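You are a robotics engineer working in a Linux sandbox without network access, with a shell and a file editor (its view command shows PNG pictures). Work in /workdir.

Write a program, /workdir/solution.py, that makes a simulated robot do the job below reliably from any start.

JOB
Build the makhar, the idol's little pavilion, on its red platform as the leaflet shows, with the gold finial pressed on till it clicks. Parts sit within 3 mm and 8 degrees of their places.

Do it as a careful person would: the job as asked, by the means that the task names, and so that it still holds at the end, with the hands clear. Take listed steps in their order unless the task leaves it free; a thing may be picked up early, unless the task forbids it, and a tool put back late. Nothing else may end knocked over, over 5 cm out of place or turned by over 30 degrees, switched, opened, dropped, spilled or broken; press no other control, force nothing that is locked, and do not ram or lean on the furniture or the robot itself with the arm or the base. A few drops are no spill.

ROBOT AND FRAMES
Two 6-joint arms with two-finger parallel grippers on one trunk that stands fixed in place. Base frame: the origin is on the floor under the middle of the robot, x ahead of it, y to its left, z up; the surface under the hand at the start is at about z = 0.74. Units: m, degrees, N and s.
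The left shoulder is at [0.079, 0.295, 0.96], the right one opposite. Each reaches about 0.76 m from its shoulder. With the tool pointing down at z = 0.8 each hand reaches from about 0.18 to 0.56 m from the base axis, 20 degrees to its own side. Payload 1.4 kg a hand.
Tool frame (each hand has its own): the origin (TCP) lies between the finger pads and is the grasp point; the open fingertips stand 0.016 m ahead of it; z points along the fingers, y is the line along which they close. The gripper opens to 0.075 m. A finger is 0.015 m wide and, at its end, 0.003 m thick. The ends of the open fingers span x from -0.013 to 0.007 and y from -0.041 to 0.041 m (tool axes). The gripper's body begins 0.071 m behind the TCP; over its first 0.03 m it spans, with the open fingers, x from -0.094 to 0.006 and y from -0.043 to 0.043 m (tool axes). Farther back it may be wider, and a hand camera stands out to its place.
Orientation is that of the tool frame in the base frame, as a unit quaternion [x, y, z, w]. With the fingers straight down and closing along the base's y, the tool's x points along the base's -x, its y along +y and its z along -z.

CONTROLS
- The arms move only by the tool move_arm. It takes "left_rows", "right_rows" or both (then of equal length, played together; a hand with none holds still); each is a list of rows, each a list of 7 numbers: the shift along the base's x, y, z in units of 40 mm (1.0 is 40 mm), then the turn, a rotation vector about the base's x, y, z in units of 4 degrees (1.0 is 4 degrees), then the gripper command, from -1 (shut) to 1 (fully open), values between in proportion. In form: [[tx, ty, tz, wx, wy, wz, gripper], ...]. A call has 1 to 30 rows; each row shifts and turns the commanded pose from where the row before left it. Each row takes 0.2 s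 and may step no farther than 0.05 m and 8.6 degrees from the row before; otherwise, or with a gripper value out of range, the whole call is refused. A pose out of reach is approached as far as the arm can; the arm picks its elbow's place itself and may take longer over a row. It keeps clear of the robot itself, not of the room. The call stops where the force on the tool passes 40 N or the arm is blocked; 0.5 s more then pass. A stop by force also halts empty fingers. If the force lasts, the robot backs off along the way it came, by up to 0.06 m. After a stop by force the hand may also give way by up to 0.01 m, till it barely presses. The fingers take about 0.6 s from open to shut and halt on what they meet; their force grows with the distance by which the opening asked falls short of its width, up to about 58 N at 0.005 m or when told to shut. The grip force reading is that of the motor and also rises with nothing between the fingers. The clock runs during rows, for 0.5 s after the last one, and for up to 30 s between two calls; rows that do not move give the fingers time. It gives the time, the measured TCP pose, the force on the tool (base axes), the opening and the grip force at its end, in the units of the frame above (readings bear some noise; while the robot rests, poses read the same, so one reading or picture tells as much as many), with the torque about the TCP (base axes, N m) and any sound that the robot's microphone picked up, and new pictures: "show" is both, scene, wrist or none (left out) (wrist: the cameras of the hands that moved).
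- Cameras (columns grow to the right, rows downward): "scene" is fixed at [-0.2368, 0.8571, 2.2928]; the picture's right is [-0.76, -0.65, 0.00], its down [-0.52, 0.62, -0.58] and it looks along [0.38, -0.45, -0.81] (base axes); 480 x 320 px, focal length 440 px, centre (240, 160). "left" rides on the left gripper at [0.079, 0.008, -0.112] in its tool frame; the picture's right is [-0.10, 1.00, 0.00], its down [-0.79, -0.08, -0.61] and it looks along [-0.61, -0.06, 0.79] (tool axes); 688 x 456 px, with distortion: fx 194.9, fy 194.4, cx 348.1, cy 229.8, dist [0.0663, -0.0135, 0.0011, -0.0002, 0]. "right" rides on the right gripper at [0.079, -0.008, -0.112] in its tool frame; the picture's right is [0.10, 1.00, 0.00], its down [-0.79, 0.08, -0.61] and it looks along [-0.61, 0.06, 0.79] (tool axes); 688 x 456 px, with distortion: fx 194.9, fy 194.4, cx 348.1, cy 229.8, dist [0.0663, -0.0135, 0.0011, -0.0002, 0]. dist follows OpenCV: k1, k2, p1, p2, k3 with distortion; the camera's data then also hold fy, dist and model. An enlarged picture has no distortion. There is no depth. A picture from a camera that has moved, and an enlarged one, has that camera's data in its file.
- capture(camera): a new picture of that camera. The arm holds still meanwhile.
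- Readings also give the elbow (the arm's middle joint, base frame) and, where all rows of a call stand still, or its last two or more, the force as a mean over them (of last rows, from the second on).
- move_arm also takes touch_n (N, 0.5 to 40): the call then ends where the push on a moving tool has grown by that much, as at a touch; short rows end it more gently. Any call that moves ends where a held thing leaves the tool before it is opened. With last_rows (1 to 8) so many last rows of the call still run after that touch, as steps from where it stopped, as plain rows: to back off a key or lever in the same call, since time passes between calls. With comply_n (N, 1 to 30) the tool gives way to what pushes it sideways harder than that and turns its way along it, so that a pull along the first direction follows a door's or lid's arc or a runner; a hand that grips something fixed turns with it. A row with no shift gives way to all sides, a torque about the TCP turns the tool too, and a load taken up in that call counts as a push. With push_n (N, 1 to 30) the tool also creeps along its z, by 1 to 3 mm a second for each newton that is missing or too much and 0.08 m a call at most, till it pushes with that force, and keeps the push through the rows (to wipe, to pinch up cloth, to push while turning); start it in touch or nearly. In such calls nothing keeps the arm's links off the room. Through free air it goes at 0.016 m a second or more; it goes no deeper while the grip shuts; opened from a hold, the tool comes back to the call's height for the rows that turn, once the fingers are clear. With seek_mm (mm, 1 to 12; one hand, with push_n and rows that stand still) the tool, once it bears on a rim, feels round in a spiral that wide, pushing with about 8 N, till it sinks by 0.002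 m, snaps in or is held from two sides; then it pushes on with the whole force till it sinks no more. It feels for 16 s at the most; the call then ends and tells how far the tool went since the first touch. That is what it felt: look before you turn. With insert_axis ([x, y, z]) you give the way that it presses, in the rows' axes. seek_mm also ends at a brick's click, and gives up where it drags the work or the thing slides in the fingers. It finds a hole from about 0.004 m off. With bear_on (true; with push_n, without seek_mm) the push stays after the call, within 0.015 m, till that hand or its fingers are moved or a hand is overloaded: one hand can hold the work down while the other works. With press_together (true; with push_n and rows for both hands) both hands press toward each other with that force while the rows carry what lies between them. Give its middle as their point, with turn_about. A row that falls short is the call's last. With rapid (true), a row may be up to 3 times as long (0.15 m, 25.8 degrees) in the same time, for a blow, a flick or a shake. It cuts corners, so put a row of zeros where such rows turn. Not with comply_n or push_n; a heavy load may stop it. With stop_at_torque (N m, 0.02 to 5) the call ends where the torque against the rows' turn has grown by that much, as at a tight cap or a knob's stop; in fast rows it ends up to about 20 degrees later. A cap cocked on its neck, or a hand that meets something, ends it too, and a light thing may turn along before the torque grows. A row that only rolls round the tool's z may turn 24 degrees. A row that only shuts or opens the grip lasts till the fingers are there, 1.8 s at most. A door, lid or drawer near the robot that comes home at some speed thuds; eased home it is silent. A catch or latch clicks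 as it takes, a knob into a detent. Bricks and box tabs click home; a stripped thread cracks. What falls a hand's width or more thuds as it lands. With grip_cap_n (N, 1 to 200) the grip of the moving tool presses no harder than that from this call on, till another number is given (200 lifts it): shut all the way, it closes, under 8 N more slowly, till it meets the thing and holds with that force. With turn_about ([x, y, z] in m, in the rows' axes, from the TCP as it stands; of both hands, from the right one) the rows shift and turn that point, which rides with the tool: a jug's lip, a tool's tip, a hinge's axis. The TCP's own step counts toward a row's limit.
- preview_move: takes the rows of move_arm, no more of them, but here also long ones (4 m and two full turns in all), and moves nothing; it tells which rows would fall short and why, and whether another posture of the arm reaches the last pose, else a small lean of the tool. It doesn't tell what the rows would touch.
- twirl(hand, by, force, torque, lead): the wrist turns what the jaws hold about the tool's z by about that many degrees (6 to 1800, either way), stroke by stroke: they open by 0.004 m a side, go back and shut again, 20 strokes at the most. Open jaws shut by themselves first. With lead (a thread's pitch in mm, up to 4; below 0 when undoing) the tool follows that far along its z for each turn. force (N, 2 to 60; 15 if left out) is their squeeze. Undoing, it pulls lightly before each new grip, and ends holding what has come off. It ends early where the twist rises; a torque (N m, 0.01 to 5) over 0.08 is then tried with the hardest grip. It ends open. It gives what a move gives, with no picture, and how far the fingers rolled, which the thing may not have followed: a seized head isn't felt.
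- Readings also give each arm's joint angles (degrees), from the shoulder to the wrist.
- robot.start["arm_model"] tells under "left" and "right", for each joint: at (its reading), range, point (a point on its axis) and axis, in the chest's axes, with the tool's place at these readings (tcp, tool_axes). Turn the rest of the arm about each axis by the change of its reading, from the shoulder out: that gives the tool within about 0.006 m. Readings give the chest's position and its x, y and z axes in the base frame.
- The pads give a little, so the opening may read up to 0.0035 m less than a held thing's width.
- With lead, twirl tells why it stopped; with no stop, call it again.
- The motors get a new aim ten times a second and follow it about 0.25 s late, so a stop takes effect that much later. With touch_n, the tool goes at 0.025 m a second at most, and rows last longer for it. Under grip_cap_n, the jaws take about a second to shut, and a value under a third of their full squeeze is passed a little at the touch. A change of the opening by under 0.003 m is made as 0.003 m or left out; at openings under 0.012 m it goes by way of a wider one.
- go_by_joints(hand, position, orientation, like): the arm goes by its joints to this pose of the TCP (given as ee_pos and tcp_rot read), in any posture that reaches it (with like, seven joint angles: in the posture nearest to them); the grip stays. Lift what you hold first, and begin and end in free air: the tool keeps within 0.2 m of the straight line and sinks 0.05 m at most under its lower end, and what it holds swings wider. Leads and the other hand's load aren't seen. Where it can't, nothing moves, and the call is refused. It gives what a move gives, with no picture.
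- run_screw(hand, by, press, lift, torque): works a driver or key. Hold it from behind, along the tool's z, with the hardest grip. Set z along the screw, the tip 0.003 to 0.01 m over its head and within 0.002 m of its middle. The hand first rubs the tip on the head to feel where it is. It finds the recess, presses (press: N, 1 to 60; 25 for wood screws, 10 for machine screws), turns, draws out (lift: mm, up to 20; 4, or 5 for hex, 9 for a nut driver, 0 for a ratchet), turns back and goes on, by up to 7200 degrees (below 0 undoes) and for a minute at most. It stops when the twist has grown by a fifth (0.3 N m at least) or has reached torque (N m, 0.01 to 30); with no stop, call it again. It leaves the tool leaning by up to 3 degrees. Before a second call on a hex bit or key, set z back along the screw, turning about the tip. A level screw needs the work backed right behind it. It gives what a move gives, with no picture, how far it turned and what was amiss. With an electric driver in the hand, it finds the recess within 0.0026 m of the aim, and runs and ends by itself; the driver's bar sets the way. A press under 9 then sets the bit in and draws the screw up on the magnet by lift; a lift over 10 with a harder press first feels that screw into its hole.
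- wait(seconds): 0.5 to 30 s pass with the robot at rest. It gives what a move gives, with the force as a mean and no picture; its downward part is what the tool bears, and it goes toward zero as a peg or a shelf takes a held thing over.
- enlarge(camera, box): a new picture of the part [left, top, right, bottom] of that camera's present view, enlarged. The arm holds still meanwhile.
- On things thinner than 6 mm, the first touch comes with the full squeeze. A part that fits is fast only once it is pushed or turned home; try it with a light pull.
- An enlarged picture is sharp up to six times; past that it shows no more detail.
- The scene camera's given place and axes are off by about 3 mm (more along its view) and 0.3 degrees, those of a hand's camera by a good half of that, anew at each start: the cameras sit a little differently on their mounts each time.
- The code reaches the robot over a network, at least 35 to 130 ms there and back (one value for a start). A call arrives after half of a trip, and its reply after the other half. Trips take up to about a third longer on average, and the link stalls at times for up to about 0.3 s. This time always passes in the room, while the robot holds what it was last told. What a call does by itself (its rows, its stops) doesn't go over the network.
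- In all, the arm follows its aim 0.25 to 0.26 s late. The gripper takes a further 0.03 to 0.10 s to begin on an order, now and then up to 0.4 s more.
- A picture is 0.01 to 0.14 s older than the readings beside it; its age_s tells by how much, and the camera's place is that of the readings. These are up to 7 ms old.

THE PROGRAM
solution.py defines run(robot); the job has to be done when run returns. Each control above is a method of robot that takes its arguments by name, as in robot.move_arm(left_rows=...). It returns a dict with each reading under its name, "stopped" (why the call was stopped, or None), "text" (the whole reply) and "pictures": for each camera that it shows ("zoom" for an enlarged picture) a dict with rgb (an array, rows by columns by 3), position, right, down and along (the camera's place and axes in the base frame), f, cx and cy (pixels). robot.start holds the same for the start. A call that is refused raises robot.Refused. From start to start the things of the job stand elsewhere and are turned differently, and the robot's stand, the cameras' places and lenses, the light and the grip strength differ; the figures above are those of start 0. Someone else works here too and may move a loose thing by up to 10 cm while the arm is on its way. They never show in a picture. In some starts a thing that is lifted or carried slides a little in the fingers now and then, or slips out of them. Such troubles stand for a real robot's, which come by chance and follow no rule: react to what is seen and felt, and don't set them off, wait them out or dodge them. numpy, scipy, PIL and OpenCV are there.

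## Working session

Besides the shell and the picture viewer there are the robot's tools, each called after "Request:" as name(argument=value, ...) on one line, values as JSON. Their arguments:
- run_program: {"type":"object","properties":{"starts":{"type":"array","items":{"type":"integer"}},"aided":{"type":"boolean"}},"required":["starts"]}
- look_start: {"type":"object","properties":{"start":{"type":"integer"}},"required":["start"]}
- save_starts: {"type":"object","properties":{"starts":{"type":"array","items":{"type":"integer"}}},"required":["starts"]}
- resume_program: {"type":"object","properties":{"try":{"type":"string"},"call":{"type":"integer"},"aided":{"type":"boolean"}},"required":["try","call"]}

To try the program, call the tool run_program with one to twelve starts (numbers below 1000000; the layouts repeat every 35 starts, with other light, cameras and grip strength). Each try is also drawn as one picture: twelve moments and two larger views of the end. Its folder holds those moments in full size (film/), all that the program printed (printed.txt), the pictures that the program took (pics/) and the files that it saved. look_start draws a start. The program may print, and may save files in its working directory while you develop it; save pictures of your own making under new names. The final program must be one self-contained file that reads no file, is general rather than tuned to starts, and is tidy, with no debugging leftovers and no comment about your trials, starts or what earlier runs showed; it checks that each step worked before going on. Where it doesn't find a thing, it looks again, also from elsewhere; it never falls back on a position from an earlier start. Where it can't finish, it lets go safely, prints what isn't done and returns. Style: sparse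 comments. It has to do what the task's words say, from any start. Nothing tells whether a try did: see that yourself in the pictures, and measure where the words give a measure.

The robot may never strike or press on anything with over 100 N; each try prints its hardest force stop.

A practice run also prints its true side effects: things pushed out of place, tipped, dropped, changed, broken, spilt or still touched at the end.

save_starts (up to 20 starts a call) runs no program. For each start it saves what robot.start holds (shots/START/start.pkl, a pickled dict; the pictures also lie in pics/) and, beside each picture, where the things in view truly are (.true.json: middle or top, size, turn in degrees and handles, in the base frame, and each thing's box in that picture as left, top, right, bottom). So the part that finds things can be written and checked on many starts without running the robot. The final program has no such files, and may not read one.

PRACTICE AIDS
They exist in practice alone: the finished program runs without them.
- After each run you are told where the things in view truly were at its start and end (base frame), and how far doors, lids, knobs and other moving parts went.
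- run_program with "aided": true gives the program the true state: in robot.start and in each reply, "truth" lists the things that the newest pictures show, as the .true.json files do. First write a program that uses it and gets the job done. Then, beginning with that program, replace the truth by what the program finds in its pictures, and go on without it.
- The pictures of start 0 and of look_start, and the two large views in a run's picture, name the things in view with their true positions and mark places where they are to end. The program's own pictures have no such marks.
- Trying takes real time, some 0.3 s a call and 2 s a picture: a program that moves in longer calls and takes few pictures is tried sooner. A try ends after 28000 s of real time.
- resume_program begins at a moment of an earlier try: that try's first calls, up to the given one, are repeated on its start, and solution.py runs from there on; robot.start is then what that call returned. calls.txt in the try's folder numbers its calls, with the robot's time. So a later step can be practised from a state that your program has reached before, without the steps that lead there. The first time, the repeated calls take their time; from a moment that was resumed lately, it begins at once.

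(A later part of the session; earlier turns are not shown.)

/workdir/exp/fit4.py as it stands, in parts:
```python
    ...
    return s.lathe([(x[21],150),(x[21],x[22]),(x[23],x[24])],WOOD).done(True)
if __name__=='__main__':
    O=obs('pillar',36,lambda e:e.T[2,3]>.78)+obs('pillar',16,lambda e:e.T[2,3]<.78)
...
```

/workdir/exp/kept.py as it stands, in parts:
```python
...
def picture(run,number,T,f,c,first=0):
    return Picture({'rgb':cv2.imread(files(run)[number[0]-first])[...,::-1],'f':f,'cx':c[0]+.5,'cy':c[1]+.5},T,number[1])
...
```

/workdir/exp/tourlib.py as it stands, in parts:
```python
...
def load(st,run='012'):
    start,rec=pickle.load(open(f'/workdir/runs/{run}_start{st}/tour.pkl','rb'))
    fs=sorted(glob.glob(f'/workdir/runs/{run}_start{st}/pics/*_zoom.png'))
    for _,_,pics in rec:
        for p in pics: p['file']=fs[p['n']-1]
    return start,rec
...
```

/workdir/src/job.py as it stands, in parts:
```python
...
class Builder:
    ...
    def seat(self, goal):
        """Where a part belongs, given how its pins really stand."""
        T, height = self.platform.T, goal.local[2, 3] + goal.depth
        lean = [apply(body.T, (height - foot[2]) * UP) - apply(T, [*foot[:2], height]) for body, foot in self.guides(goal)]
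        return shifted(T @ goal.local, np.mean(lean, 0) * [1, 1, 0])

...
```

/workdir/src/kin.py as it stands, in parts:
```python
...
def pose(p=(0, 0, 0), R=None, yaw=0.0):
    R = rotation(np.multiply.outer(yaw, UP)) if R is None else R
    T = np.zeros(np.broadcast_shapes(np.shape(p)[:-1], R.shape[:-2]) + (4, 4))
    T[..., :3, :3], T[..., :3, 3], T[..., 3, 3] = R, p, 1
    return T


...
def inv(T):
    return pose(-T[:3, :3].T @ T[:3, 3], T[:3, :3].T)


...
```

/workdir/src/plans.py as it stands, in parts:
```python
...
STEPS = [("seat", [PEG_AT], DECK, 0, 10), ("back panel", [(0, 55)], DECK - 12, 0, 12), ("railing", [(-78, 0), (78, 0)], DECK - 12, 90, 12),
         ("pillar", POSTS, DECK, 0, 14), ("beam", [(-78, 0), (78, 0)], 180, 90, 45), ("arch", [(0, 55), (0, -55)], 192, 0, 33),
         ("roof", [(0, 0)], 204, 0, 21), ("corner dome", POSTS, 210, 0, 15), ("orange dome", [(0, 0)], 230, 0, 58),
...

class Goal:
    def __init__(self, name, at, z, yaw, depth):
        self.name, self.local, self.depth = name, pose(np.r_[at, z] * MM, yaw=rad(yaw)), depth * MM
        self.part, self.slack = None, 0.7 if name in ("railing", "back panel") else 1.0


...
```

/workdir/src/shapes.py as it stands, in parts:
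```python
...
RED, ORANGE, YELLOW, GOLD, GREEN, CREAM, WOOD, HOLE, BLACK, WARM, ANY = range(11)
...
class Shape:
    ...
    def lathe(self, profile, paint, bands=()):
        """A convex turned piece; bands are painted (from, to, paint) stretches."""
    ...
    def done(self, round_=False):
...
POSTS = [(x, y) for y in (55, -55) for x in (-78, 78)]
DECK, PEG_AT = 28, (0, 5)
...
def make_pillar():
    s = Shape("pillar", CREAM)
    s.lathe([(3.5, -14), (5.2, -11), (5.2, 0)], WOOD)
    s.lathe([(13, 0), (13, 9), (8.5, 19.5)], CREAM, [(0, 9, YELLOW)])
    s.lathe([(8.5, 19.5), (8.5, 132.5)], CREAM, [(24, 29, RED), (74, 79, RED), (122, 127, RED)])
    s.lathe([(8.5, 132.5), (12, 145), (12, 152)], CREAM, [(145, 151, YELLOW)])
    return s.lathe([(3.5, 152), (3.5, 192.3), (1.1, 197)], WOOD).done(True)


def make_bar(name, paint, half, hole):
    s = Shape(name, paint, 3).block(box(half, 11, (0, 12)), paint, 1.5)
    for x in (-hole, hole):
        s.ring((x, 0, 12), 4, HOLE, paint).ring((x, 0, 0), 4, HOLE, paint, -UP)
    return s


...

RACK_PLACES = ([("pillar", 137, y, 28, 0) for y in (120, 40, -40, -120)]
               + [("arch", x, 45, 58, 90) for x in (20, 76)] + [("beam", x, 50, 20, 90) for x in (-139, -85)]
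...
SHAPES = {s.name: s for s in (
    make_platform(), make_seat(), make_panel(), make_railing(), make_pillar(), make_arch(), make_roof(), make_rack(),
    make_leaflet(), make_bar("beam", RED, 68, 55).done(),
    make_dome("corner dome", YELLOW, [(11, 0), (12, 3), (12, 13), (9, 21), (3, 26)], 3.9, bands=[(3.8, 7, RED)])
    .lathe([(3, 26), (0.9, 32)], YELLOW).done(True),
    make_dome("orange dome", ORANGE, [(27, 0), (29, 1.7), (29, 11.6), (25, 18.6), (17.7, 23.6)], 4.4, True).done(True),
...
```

View /tmp/a.png

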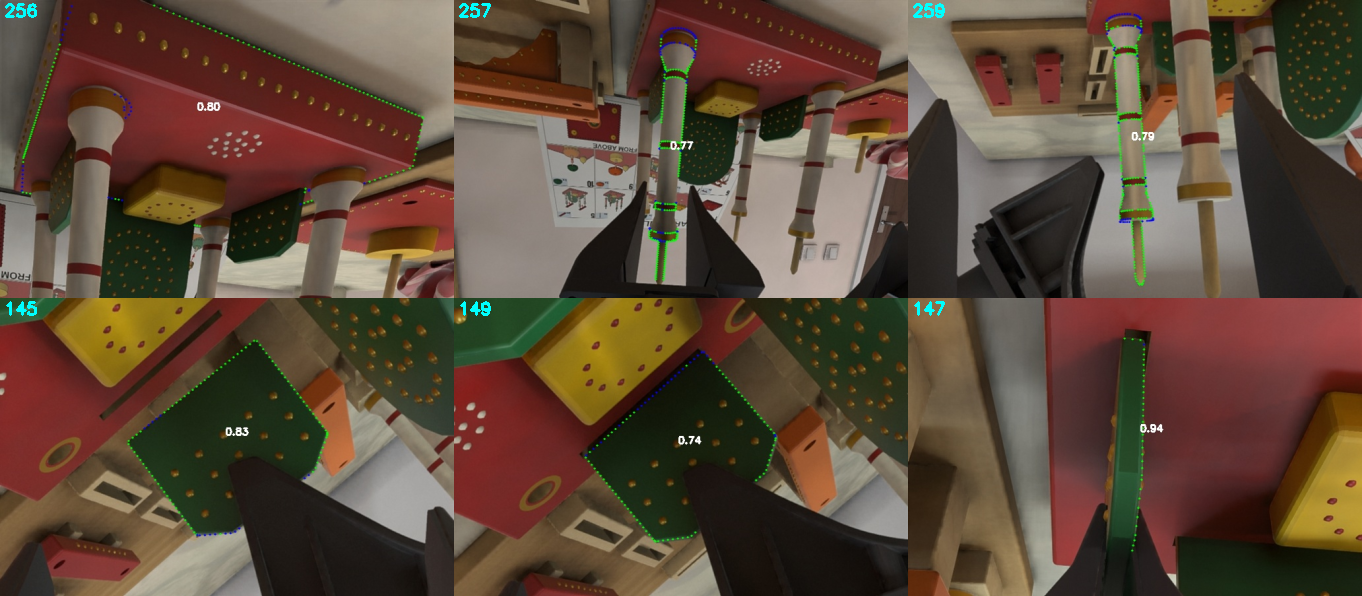

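```bash
cd /workdir && export OPENBLAS_NUM_THREADS=1 && python3 - <<'E'
s=open('src/shapes.py').read()
a=s.index('    s.lathe([(3.5, -14)'); b=s.index('def make_bar')
s=s[:a]+'''    s.lathe([(4.2, -16.8), (6, -13.7), (6, 0)], CREAM)
    s.lathe([(13.1, 0), (13.1, 7.7), (8.5, 16.8)], CREAM, [(0, 7, YELLOW)])
    s.lathe([(8.5, 16.8), (8.5, 130.6)], CREAM, [(21.3, 26.1, RED), (71.8, 76.6, RED), (120, 124.9, RED)])
    s.lathe([(8.5, 130.6), (12, 142.7), (12, 150)], CREAM, [(143, 149, YELLOW)])
    return s.lathe([(3.5, 150), (3.5, 190), (1.2, 195)], WOOD).done(True)


'''+s[b:]
s=s.replace('("pillar", 137, y, 28, 0)','("pillar", 137, y, 30, 0)')
open('src/shapes.py','w').write(s)
s=open('src/plans.py').read()
a=s.index('         ("pillar", POSTS'); b=s.index('class Goal')
s=s[:a]+'''         ("pillar", POSTS, DECK, 0, 16.8), ("beam", [(-78, 0), (78, 0)], 178, 90, 45), ("arch", [(0, 55), (0, -55)], 190, 0, 33),
         ("roof", [(0, 0)], 202, 0, 21), ("corner dome", POSTS, 208, 0, 15), ("orange dome", [(0, 0)], 228, 0, 58),
         ("green dome", [(0, 0)], 251.6, 0, 34.4), ("finial", [(0, 0)], 272.2, 0, 13.8)]


'''+s[b:]
open('src/plans.py','w').write(s)
E
cat > exp/replay.py <<'E'
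from kept import *
from job import *
import collections
def events(run):
    f=open(f'/workdir/runs/{run}/events.pkl','rb')
    while True:
        try: yield pickle.load(f)
        except EOFError: return
def replay(run,on_track=None,on_event=None,cp=None,until=1e9):
    cps=sorted(int(os.path.basename(f)[2:-4]) for f in glob.glob(f'/workdir/runs/{run}/cp*.pkl')); cp=cp or cps[0]
    B=pickle.load(open(f'/workdir/runs/{run}/cp{cp}.pkl','rb'))[0]; W=B.world
    for b in W.bodies:
        if b.name=='pillar' and run<'017': b.local=b.local@pose([0,0,.002])
        b.shape=SHAPES[b.name]
    for n,name,args in events(run):
        if n<=cp: continue
        if n>until: break
        a=[next(b for b in W.bodies if b.slots[0]==v[1]) if v[0]=='body' else W.hands[v[1]] if v[0]=='hand' else picture(run,v[1],np.eye(4),*v[2:]) if v[0]=='pic' else v[1] for v in args]
        if on_event: on_event(B,n,name,a)
        r=getattr(W,name)(*a)
        if name=='track' and on_track: on_track(B,n,*a,r)
    return B
def score(runs,verbose=False):
    st=collections.defaultdict(list); seat=collections.defaultdict(list); sh=[]
    for run in runs:
        def on_track(B,n,pic,hand,body,fit):
            st[body.name+('*' if body.parent is hand else '')].append((fit.quality,fit.surprise,getattr(fit,'shaken',0),fit.good))
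            if (getattr(fit,'shaken',0)>1 or not fit.good): sh.append(f"{run[9:]}:{n}{body.name[:3]}:{getattr(fit,'shaken','X')}")
        def on_event(B,n,name,a):
            if name=='attach' and a[1] is not None:
                b=a[0]; T=inv(a[1].T)@b.T; d=min((T[:3,3]-g.local[:3,3] for g in B.goals if g.name==b.name),key=norm); seat[b.name].append(d*1000); b.placed=True
            if name=='clamp': a[0].placed=False
        replay(run,on_track,on_event)
    print(' | '.join('%s n%d q%.2f s%.1f sh%d X%d'%(k,len(v),np.median(v[:,0]),v[:,1].mean(),(v[:,2]>0).sum(),(v[:,3]==0).sum()) for k,v in ((k,np.array(v)) for k,v in sorted(st.items()))))
    print('seated rms xy,mean z,sd z:',' | '.join('%s %.2f %.1f %.1f'%(k,np.sqrt((v[:,:2]**2).mean()),v[:,2].mean(),v[:,2].std()) for k,v in ((k,np.array(v)) for k,v in seat.items())))
    print(len(sh),' '.join(sh[:30]))
if __name__=='__main__': score(sys.argv[1:])
E
cd exp; time python3 replay.py 016_start0 016_start3 016_start31
```

```text
arch n26 q0.85 s3.8 sh1 X0 | arch* n15 q0.89 s1.9 sh0 X0 | back panel n19 q0.90 s4.2 sh2 X0 | back panel* n10 q0.88 s0.3 sh0 X0 | beam n21 q0.97 s3.1 sh1 X0 | beam* n12 q0.95 s0.4 sh0 X0 | pillar n196 q0.83 s4.0 sh3 X0 | pillar* n69 q0.76 s0.8 sh0 X0 | platform n254 q0.83 s2.8 sh7 X0 | railing n48 q0.82 s2.4 sh1 X2 | railing* n37 q0.97 s0.5 sh0 X0 | roof n41 q0.87 s2.8 sh1 X0 | roof* n17 q0.84 s0.2 sh0 X0 | seat n18 q0.72 s4.0 sh0 X2 | seat* n9 q0.86 s5.2 sh3 X0
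seated rms xy,mean z,sd z: seat 0.40 0.3 0.4 | back panel 0.28 0.2 0.4 | railing 0.50 0.9 0.8 | pillar 0.62 1.8 1.1 | beam 0.77 -0.3 0.6 | arch 0.67 0.3 1.7 | roof 0.96 0.4 1.6
11 0:108sea:X 0:117sea:12 0:267rai:X 0:653arc:1.5 3:116sea:X 3:123sea:12 3:149bac:3 3:207rai:X 3:506pla:3 3:508pla:1.5 31:99sea:12
real	0m30.489s
user	0m28.376s
sys	0m0.660s
```

```bash
cd /workdir && wc -l src/*.py exp/*.py tools/*
```

```text
   152 src/arms.py
   246 src/eyes.py
   243 src/job.py
   104 src/kin.py
   141 src/plans.py
   299 src/reach.py
   288 src/shapes.py
   241 src/sight.py
   286 src/world.py
    43 exp/devrun.py
    17 exp/draw.py
    17 exp/fit1.py
    47 exp/fit2.py
    45 exp/fit3.py
    17 exp/fit4.py
    43 exp/fitjaw.py
    45 exp/fitshape.py
    22 exp/kept.py
    27 exp/m1.py
    46 exp/m2.py
    10 exp/m3.py
    30 exp/plan_off.py
    34 exp/pnp.py
    32 exp/rect.py
    37 exp/replay.py
    32 exp/replay1.py
    35 exp/replay2.py
    16 exp/servo1.py
    37 exp/servo2.py
    25 exp/servo3.py
    32 exp/servo4.py
    10 exp/sheet.py
    48 exp/sim2.py
    61 exp/simple.py
     5 exp/sol_dev.py
    36 exp/survey_off.py
    11 exp/tourlib.py
     3 tools/log.sh
    13 tools/mont.py
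     6 tools/show.py
    16 tools/sum.py
    19 tools/top0.py
  2917 total
```

```bash
cd /workdir && cat src/kin.py src/shapes.py
```

```text
import numpy as np
from scipy.spatial.transform import Rotation

rad, deg = np.radians, np.degrees
X, Y, UP = np.eye(3)
norm = np.linalg.norm
HANDS = ("left", "right")


def unit(v):
    v = np.asarray(v, float)
    return v / np.maximum(np.linalg.norm(v, axis=-1, keepdims=True), 1e-12)


def rotation(w):
    return Rotation.from_rotvec(w).as_matrix()


def rotvec(R):
    return Rotation.from_matrix(R).as_rotvec()


def pose(p=(0, 0, 0), R=None, yaw=0.0):
    R = rotation(np.multiply.outer(yaw, UP)) if R is None else R
    T = np.zeros(np.broadcast_shapes(np.shape(p)[:-1], R.shape[:-2]) + (4, 4))
    T[..., :3, :3], T[..., :3, 3], T[..., 3, 3] = R, p, 1
    return T


def turn(axis, degrees):
    return pose(R=rotation(np.multiply.outer(rad(degrees), axis)))


def inv(T):
    return pose(-T[:3, :3].T @ T[:3, 3], T[:3, :3].T)


def apply(T, points):
    return np.asarray(points, float) @ T[:3, :3].T + T[:3, 3]


def shifted(T, d):
    return pose(T[..., :3, 3] + d, T[..., :3, :3])


def tool_pose(p, yaw, lean):
    """Fingers down, heading `yaw`, tips swung forward by `lean` about the closing line."""
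    return pose(p, yaw=yaw) @ turn(Y, 180 - deg(lean))


def ramp(v, a, b):
    return np.clip((v - a) / (b - a), 0, 1)


def grid(*axes):
    return [a.ravel() for a in np.meshgrid(*axes, indexing="ij")]


SHOULDER, UPPER, FORE, FORE_BEND, WRIST, HAND, CRANK = 0.02, 0.264, 0.2523, rad(13.76), 0.0739, 0.1667, 0.044
LOW = rad([-120, -88, 14, -88, -88, -118])
HIGH = rad([120, 118, 175, 88, 88, 118])
BASE = {"left": np.array([0.0598, 0.3001, 0.96]), "right": np.array([0.0598, -0.2999, 0.96])}


def frames(base, q):
    """Elbow, wrist centres, tool position and tool axes for rows of joint angles."""
    q = np.asarray(q, float)
    out = np.stack([np.cos(q[..., 0]), np.sin(q[..., 0]), 0 * q[..., 0]], -1)
    side = np.cross(UP, out)

    def ray(a):
        return np.sin(a)[..., None] * out + np.cos(a)[..., None] * UP

    pitch = q[..., 1] + q[..., 2] + q[..., 3]
    elbow = base + SHOULDER * out + UPPER * ray(q[..., 1])
    wrist = elbow + FORE * ray(q[..., 1] + q[..., 2] - FORE_BEND)
    hub = wrist + WRIST * ray(pitch)
    z = np.cos(q[..., 4:5]) * ray(pitch) + np.sin(q[..., 4:5]) * side
    x0 = ray(pitch + np.pi / 2)
    x = np.cos(q[..., 5:6]) * x0 + np.sin(q[..., 5:6]) * np.cross(z, x0)
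    return elbow, wrist, hub, hub + HAND * z + CRANK * x, np.stack([x, np.cross(z, x), z], -1)


def forward(base, q):
    p, R = frames(base, q)[3:]
    return pose(p, R)


def joints(base, T, stretch=False):
    """Joint angles for tool poses. Where the arm is too short they are NaN, or those of the stretched arm."""
    x, z = T[..., :3, 0], T[..., :3, 2]
    hub = T[..., :3, 3] - HAND * z - CRANK * x - base
    turn = np.arctan2(hub[..., 1], hub[..., 0])
    out = np.stack([np.cos(turn), np.sin(turn), 0 * turn], -1)
    pitch = np.arctan2((z * out).sum(-1), z[..., 2]) % (2 * np.pi)
    swing = np.arcsin(np.clip((z * np.cross(UP, out)).sum(-1), -1, 1))
    r = np.hypot(hub[..., 0], hub[..., 1]) - WRIST * np.sin(pitch) - SHOULDER
    h = hub[..., 2] - WRIST * np.cos(pitch)
    c = (r * r + h * h - UPPER ** 2 - FORE ** 2) / (2 * UPPER * FORE)
    bend = np.where((abs(c) < 1) | stretch, np.arccos(np.clip(c, -1, 0.999)), np.nan)
    lift = np.arctan2(r, h) - np.arctan2(FORE * np.sin(bend), UPPER + FORE * np.cos(bend))
    x0 = np.cos(pitch)[..., None] * out - np.sin(pitch)[..., None] * UP
    roll = np.arctan2((x * np.cross(z, x0)).sum(-1), (x * x0).sum(-1))
    return np.stack([turn, lift, bend + FORE_BEND, pitch - lift - bend - FORE_BEND, swing, roll], -1)
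from kin import *
from functools import cached_property, lru_cache
from scipy.spatial import ConvexHull

RED, ORANGE, YELLOW, GOLD, GREEN, CREAM, WOOD, HOLE, BLACK, WARM, ANY = range(11)
MM = 0.001
TABLE = 0.74
FIXTURES = ("platform", "rack", "board", "leaflet")


def box(x, y, z, at=(0, 0)):
    """Corners of a box with half sizes x and y that spans the heights z."""
    return np.array([[at[0] + a * x, at[1] + b * y, c] for a in (-1, 1) for b in (-1, 1) for c in z], float)


def plate(outline, half):
    return np.array([[x, s * half, z] for x, z in outline for s in (-1, 1)], float)


def spokes(n):
    a = np.arange(n) * 2 * np.pi / n
    return np.stack([np.cos(a), np.sin(a), 0 * a], 1)


def columns(n, *parts):
    return np.hstack([np.broadcast_to(p, (n, np.shape(p)[-1] if np.ndim(p) else 1)) for p in parts])


class Solid:
    def __init__(self, points, paint, inset=0.0):
        self.points, self.paint = np.asarray(points, float) * MM, paint
        hull = ConvexHull(self.points)
        self.planes = np.unique(hull.equations.round(6), axis=0) + [0, 0, 0, inset * MM]
        self.lo, self.hi, self.volume = self.points.min(0), self.points.max(0), hull.volume
        cones = self.points[hull.simplices] - self.points[0]
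        self.middle = self.points[0] + np.average(cones.sum(1) / 4, 0, abs(np.linalg.det(cones)))


class Shape:
    """Convex solids and the edges a camera can see on them. Sizes are given in mm."""

    def __init__(self, name, paint, step=2.0):
        self.name, self.paint, self.step = name, paint, step
        self.solids = []
        self.ridges = np.zeros((0, 14))  # point, tangent, two face normals, bevel, paint
        self.marks = np.zeros((0, 11))  # point, face normal, outward, paint inside, paint outside
        self.flanks = np.zeros((0, 5))  # radius, height, normal, paint

    def block(self, points, paint, bevel=0.0, seen=True):
        self.solids.append(Solid(points, paint, 0.35 * bevel))
        hull = ConvexHull(points)
        for i, j in [(i, j) for i, row in enumerate(hull.neighbors) for j in row if i < j and seen]:
            a, b = hull.equations[[i, j], :3]
            if a @ b < 0.9999:
                p, q = points[np.intersect1d(hull.simplices[i], hull.simplices[j])]
                line = self.along(p, q) - bevel * (a + b) / (1 + a @ b)
                self.ridges = np.vstack([self.ridges, columns(len(line), line * MM, unit(q - p), a, b, bevel * MM, paint)])
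        return self

    def along(self, p, q):
        n = max(1, round(norm(q - p) / self.step))
        return p + (q - p) * ((np.arange(n) + 0.5) / n)[:, None]

    def circle(self, r):
        return spokes(max(20, round(2 * np.pi * r / self.step)))

    def lathe(self, profile, paint, bands=()):
        """A convex turned piece; bands are painted (from, to, paint) stretches."""
        profile = np.array(profile, float)
        self.solids.append(Solid(np.vstack([r * spokes(10) + z * UP for r, z in profile]), paint))
        normals = np.vstack([[0, -1], unit(np.diff(profile, axis=0))[:, ::-1] * [1, -1], [0, 1]])

        def paint_at(z):
            return WARM if any(lo - 1 <= z <= hi + 1 for lo, hi, _ in bands) else paint

        for k, (r, z) in enumerate(profile):
            out = self.circle(r)
            a, b = (n[0] * out + n[1] * UP for n in normals[k:k + 2])
            self.ridges = np.vstack([self.ridges, columns(len(out), (r * out + z * UP) * MM, np.cross(UP, out), a, b, 0, paint_at(z))])
            if k:
                rows = [[*(p * MM), *normals[k], paint_at(p[1])] for p in self.along(profile[k - 1], profile[k])]
                self.flanks = np.vstack([self.flanks, rows])
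        for lo, hi, band in bands:
            for z, way in ((lo, -1), (hi, 1)):
                if profile[0, 1] < z < profile[-1, 1]:
                    r = np.interp(z, profile[:, 1], profile[:, 0])
                    out = self.circle(r)
                    self.mark(r * out + z * UP, out, way * UP, band, paint)
        return self

    def mark(self, points, normal, outward, inside, outside):
        self.marks = np.vstack([self.marks, columns(len(points), points * MM, normal, outward, inside, outside)])

    def ring(self, centre, r, inside, outside, normal=UP):
        out = self.circle(r) if r > 2 else spokes(6)
        self.mark(centre + r * out, normal, out, inside, outside)
        return self

    def patch(self, corners, normal, inside, outside, closed=True):
        for p, q in zip(corners, np.roll(corners, -1, 0) if closed else corners[1:]):
            out = unit(np.cross(q - p, normal))
            self.mark(self.along(p, q), normal, out * np.sign(out @ (p - corners.mean(0))), inside, outside)
        return self

    def slot(self, x, y, centre, outside, normal=UP):
        return self.patch(centre + np.array([[x, y, 0], [-x, y, 0], [-x, -y, 0], [x, -y, 0]]), normal, HOLE, outside)

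    def done(self, round_=False):
        self.round = round_
        self.corners = np.vstack([s.points for s in self.solids])
        self.lo, self.hi = self.corners.min(0), self.corners.max(0)
        self.centre = (self.lo + self.hi) / 2
        self.radius = norm(self.corners - self.centre, axis=1).max()
        main = [s for s in self.solids if s.paint == self.paint]
        self.middle = np.average([s.middle for s in main], 0, [s.volume for s in main])
        self.area = ConvexHull(np.vstack([s.points for s in main])).area / 4
        return self

    @cached_property
    def rests(self):
        """The likeliest poses in which it lies still on the plane z = 0, its middle over the origin."""
        hull, faces = ConvexHull(self.corners), {}
        for plane, (a, b, c) in zip(hull.equations, self.corners[hull.simplices]):
            up, height = -plane[:3], -plane @ [*self.middle, 1]
            if (hull.equations @ [*(self.middle - height * up), 1]).max() < 1e-6 and up[2] < 0.99 and self.name not in FIXTURES:
                up = [np.hypot(*up[:2]), 0, up[2]] if self.round else abs(up) * [1, 1, np.sign(up[2])]
                key = tuple(np.round([*up, height * (1 + 0.05 * up[0] * self.round)], 4))
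                faces[key] = faces.get(key, 0) + norm(np.cross(b - a, c - a)) / height ** 2
        poses = [pose(-self.middle * [1, 1, 0] - self.lo[2] * UP)]
        for *up, height in sorted(faces, key=faces.get)[-3:]:
            poses.append(pose(height * UP, Rotation.align_vectors([UP], [up])[0].as_matrix()) @ pose(-self.middle))
        return poses

    def edges(self, eye):
        """Edge samples seen from `eye`: point, tangent, outward direction, paints inside and outside."""
        g = self.ridges
        view = unit(eye - g[:, :3])
        a, b = (view * g[:, 6:9]).sum(1), (view * g[:, 9:12]).sum(1)
        studs = (g[:, 12] > 0) & (np.maximum(a, b) < 0.13) & (abs(np.where(a > 0, g[:, 7], g[:, 10])) > 0.99)
        g, view = g[(a * b < 0) & ~studs], view[(a * b < 0) & ~studs]
        out = unit(np.cross(g[:, 3:6], view))
        out *= np.sign((out * (g[:, 6:9] + g[:, 9:12])).sum(1, keepdims=True))
        rows = [columns(len(g), g[:, :3] + g[:, 12:13] * out, g[:, 3:6], out, g[:, 13:], ANY)]
        m = self.marks[(unit(eye - self.marks[:, :3]) * self.marks[:, 3:6]).sum(1) > 0.3]
        rows.append(np.hstack([m[:, :3], np.cross(m[:, 3:6], m[:, 6:9]), m[:, 6:]]))
        r, z, nr, nz, paint = self.flanks.T
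        c = (nr * r + nz * (z - eye[2])) / (nr * max(np.hypot(eye[0], eye[1]), 1e-6))
        r, z, nr, nz, paint, c = (v[abs(c) < 0.97, None] for v in (r, z, nr, nz, paint, c))
        for way in (-1, 1):
            angle = np.arctan2(eye[1], eye[0]) + way * np.arccos(c)
            out = np.hstack([np.cos(angle), np.sin(angle), 0 * angle])
            rows.append(columns(len(r), r * out + z * UP, nr * UP - nz * out, nr * out + nz * UP, paint, ANY))
        return np.vstack(rows)


POSTS = [(x, y) for y in (55, -55) for x in (-78, 78)]
DECK, PEG_AT = 28, (0, 5)


def make_platform():
    s = Shape("platform", RED, 3).block(box(102, 79.5, (0, DECK)), RED, 2.0)
    for x, y in POSTS:
        s.ring((x, y, DECK), 10.5, YELLOW, RED).ring((x, y, DECK), 7.3, RED, YELLOW)
    s.slot(54.4, 3.3, (0, 55, DECK), RED).slot(3.3, 32.4, (-78, 0, DECK), RED).slot(3.3, 32.4, (78, 0, DECK), RED)
    s.step = 1.5
    return s.block(np.vstack([box(5, 5, (DECK, DECK + 7), PEG_AT), box(3.2, 3.2, [DECK + 10], PEG_AT)]), WOOD).done()


def make_seat():
    s = Shape("seat", YELLOW).block(box(26, 26, (0, 18)), YELLOW, 3.0).slot(5.5, 5.5, (0, 0, 0), YELLOW, -UP)
    for out in spokes(12):
        s.ring(16 * out + 18.2 * UP, 1.4, RED, YELLOW)
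    return s.done()


def make_panel():
    top = [(54 * np.cos(a), 75 + 45 * np.sin(a)) for a in np.linspace(0, np.pi, 13)]
    return Shape("back panel", GREEN, 3).block(plate([(-54, 0), (54, 0)] + top, 3), GREEN, 1.0).done()


def make_railing():
    outline = [(s * x, z) for x, z in ((32, 0), (32, 46), (20, 54)) for s in (-1, 1)]
    return Shape("railing", GREEN).block(plate(outline, 3), GREEN, 1.0).done()


def make_pillar():
    s = Shape("pillar", CREAM)
    s.lathe([(4.2, -16.8), (6, -13.7), (6, 0)], CREAM)
    s.lathe([(13.1, 0), (13.1, 7.7), (8.5, 16.8)], CREAM, [(0, 7, YELLOW)])
    s.lathe([(8.5, 16.8), (8.5, 130.6)], CREAM, [(21.3, 26.1, RED), (71.8, 76.6, RED), (120, 124.9, RED)])
    s.lathe([(8.5, 130.6), (12, 142.7), (12, 150)], CREAM, [(143, 149, YELLOW)])
    return s.lathe([(3.5, 150), (3.5, 190), (1.2, 195)], WOOD).done(True)


def make_bar(name, paint, half, hole):
    s = Shape(name, paint, 3).block(box(half, 11, (0, 12)), paint, 1.5)
    for x in (-hole, hole):
        s.ring((x, 0, 12), 4, HOLE, paint).ring((x, 0, 0), 4, HOLE, paint, -UP)
    return s


def make_arch():
    s = make_bar("arch", ORANGE, 92, 78)
    curve = [(62, -41), (52, -41), (45, -30), (31, -18), (19, -12.3), (0, -3.5)]
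    for (x0, z0), (x1, z1) in zip(curve, curve[1:]):
        for way in (-1, 1):
            s.block(plate([(way * x0, z0), (way * x1, z1), (way * x0, 1), (way * x1, 1)], 2.5), ORANGE)
    return s.done()


def make_roof():
    s = Shape("roof", RED, 4).block(box(102, 79, (0, 6)), RED, 1.5)
    for x, y in POSTS:
        s.ring((x, y, 6), 4, HOLE, RED).ring((x, y, 0), 4, HOLE, RED, -UP)
    s.step = 2
    return s.lathe([(25, 6), (25, 26)], YELLOW).lathe([(4, 26), (4, 81), (2.5, 84)], WOOD).done()


def make_dome(name, paint, profile, bore, through=False, bands=()):
    s = Shape(name, paint, 1.2).lathe(profile, paint, bands).ring((0, 0, 0), bore, HOLE, paint, -UP)
    return s.ring((0, 0, profile[-1][1]), bore, HOLE, paint) if through else s


RACK_PLACES = ([("pillar", 137, y, 30, 0) for y in (120, 40, -40, -120)]
               + [("arch", x, 45, 58, 90) for x in (20, 76)] + [("beam", x, 50, 20, 90) for x in (-139, -85)]
               + [("railing", -35, y, 12, 90) for y in (100, 0)] + [("back panel", 10, -110, 12, 0)])


def make_rack():
    s = Shape("rack", WOOD, 6).block(box(165, 150, (0, 12)), WOOD, 1.5)
    for name, x, y, z, _ in RACK_PLACES:
        stands = {"pillar": [(17, 17, z, 0)], "arch": [(10, 10, z, 78), (10, 10, z, -78), (3, 3, z + 7, 78), (3, 3, z + 7, -78)],
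                  "beam": [(15, 5, z + 3, 35), (15, 5, z + 3, -35)], "railing": [(9, 38, z + 12, 0)], "back panel": [(60, 9, z + 12, 0)]}
        for a, b, top, off in stands[name]:
            s.block(box(a, b, (12, top), (x, y + off)), WOOD, seen=False)
    return s.done()


def make_leaflet():
    slope = turn(X, 60)

    def on_sheet(points, out=0.0):
        return apply(slope, [(x, y, out) for x, y in points])

    sheet = on_sheet([(x, y) for x in (-211, 211) for y in (0, 299)])
    plan = [(78, 12), (165, 12), (165, 79), (78, 79)]
    s = Shape("leaflet", RED, 5).block(np.vstack([sheet, sheet * [1, 1, 0]]), CREAM, seen=False)
    s.block(np.vstack([on_sheet(plan), on_sheet(plan, 0.2)]), RED, seen=False)
    for drawing in (plan, [(-197, 210), (-197, 217), (-174, 233), (-126, 219), (-126, 212), (-146, 196)],
                    [(-120, 182), (-120, 214), (-41, 216), (-41, 182)], [(41, 95), (41, 118), (62, 127), (200, 104), (200, 95)]):
        s.patch(on_sheet(drawing, 0.2), slope[:3, 2], RED, CREAM)
    return s.done()


SHAPES = {s.name: s for s in (
    make_platform(), make_seat(), make_panel(), make_railing(), make_pillar(), make_arch(), make_roof(), make_rack(),
    make_leaflet(), make_bar("beam", RED, 68, 55).done(),
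    make_dome("corner dome", YELLOW, [(11, 0), (12, 3), (12, 13), (9, 21), (3, 26)], 3.9, bands=[(3.8, 7, RED)])
    .lathe([(3, 26), (0.9, 32)], YELLOW).done(True),
    make_dome("orange dome", ORANGE, [(27, 0), (29, 1.7), (29, 11.6), (25, 18.6), (17.7, 23.6)], 4.4, True).done(True),
    make_dome("green dome", GREEN, [(18.3, 0), (19.2, 2), (19.2, 10), (16.8, 15.2), (11.6, 20.6)], 4.4, True).done(True),
    make_dome("finial", GOLD, [(9, 0), (11, 3), (11, 15), (5, 21)], 4.4).lathe([(5, 21), (6, 26), (1, 38)], GOLD).done(True),
    Shape("board", WOOD, 6).block(box(165, 150, (0, 12)), WOOD, 1.5).done())}


def make_finger(way):
    cuts = [(16.7, -7, 6.3, 2.7), (-11, -29, 7, 7.3), (-38, -60, 8, 17.3), (-52, -93, 8, 23), (-74, -93, 8, 23)]
    s = Shape("finger", BLACK)
    for pair in zip(cuts, cuts[1:]):
        s.block(np.array([[x, way * y, z] for z, *xs, t in pair for x in xs for y in (-0.8, t + 0.8)]), BLACK, seen=False)
    return s.done()


def make_jaws():
    """The outline that the open fingertips show to their own camera."""
    s = Shape("jaws", BLACK, 1).block(box(1, 1, (0, 1)), BLACK, seen=False)
    for way in (-1, 1):
        line = np.array([(-26, 0, -8.9), (-6, 0, 16), (5.6, 0, 16), (5.6, 2.7, 16), (6, 7.3, -11.3), (6.4, 11.3, -22)])
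        s.patch((line + [0, 37.5, 0]) * [1, way, 1], unit([79, -38 * way, -120]), BLACK, ANY, closed=False)
    return s.done()


JAWS = make_jaws()
FINGERS = {way: make_finger(way) for way in (-1, 1)}
PALM = (Shape("palm", BLACK).block(box(52, 44, (-101, -63), (-44, 0)), BLACK, seen=False)
        .block(np.vstack([31 * spokes(8) + [-44, 0, z] for z in (-101, -270)]), BLACK, seen=False).done())
STALK = (Shape("stalk", BLACK).block(box(45, 8, (-130, -114), (30, 0)), BLACK, seen=False)
         .block(box(19, 22, (-141, -103), (87, 0)), BLACK, seen=False).done())
```

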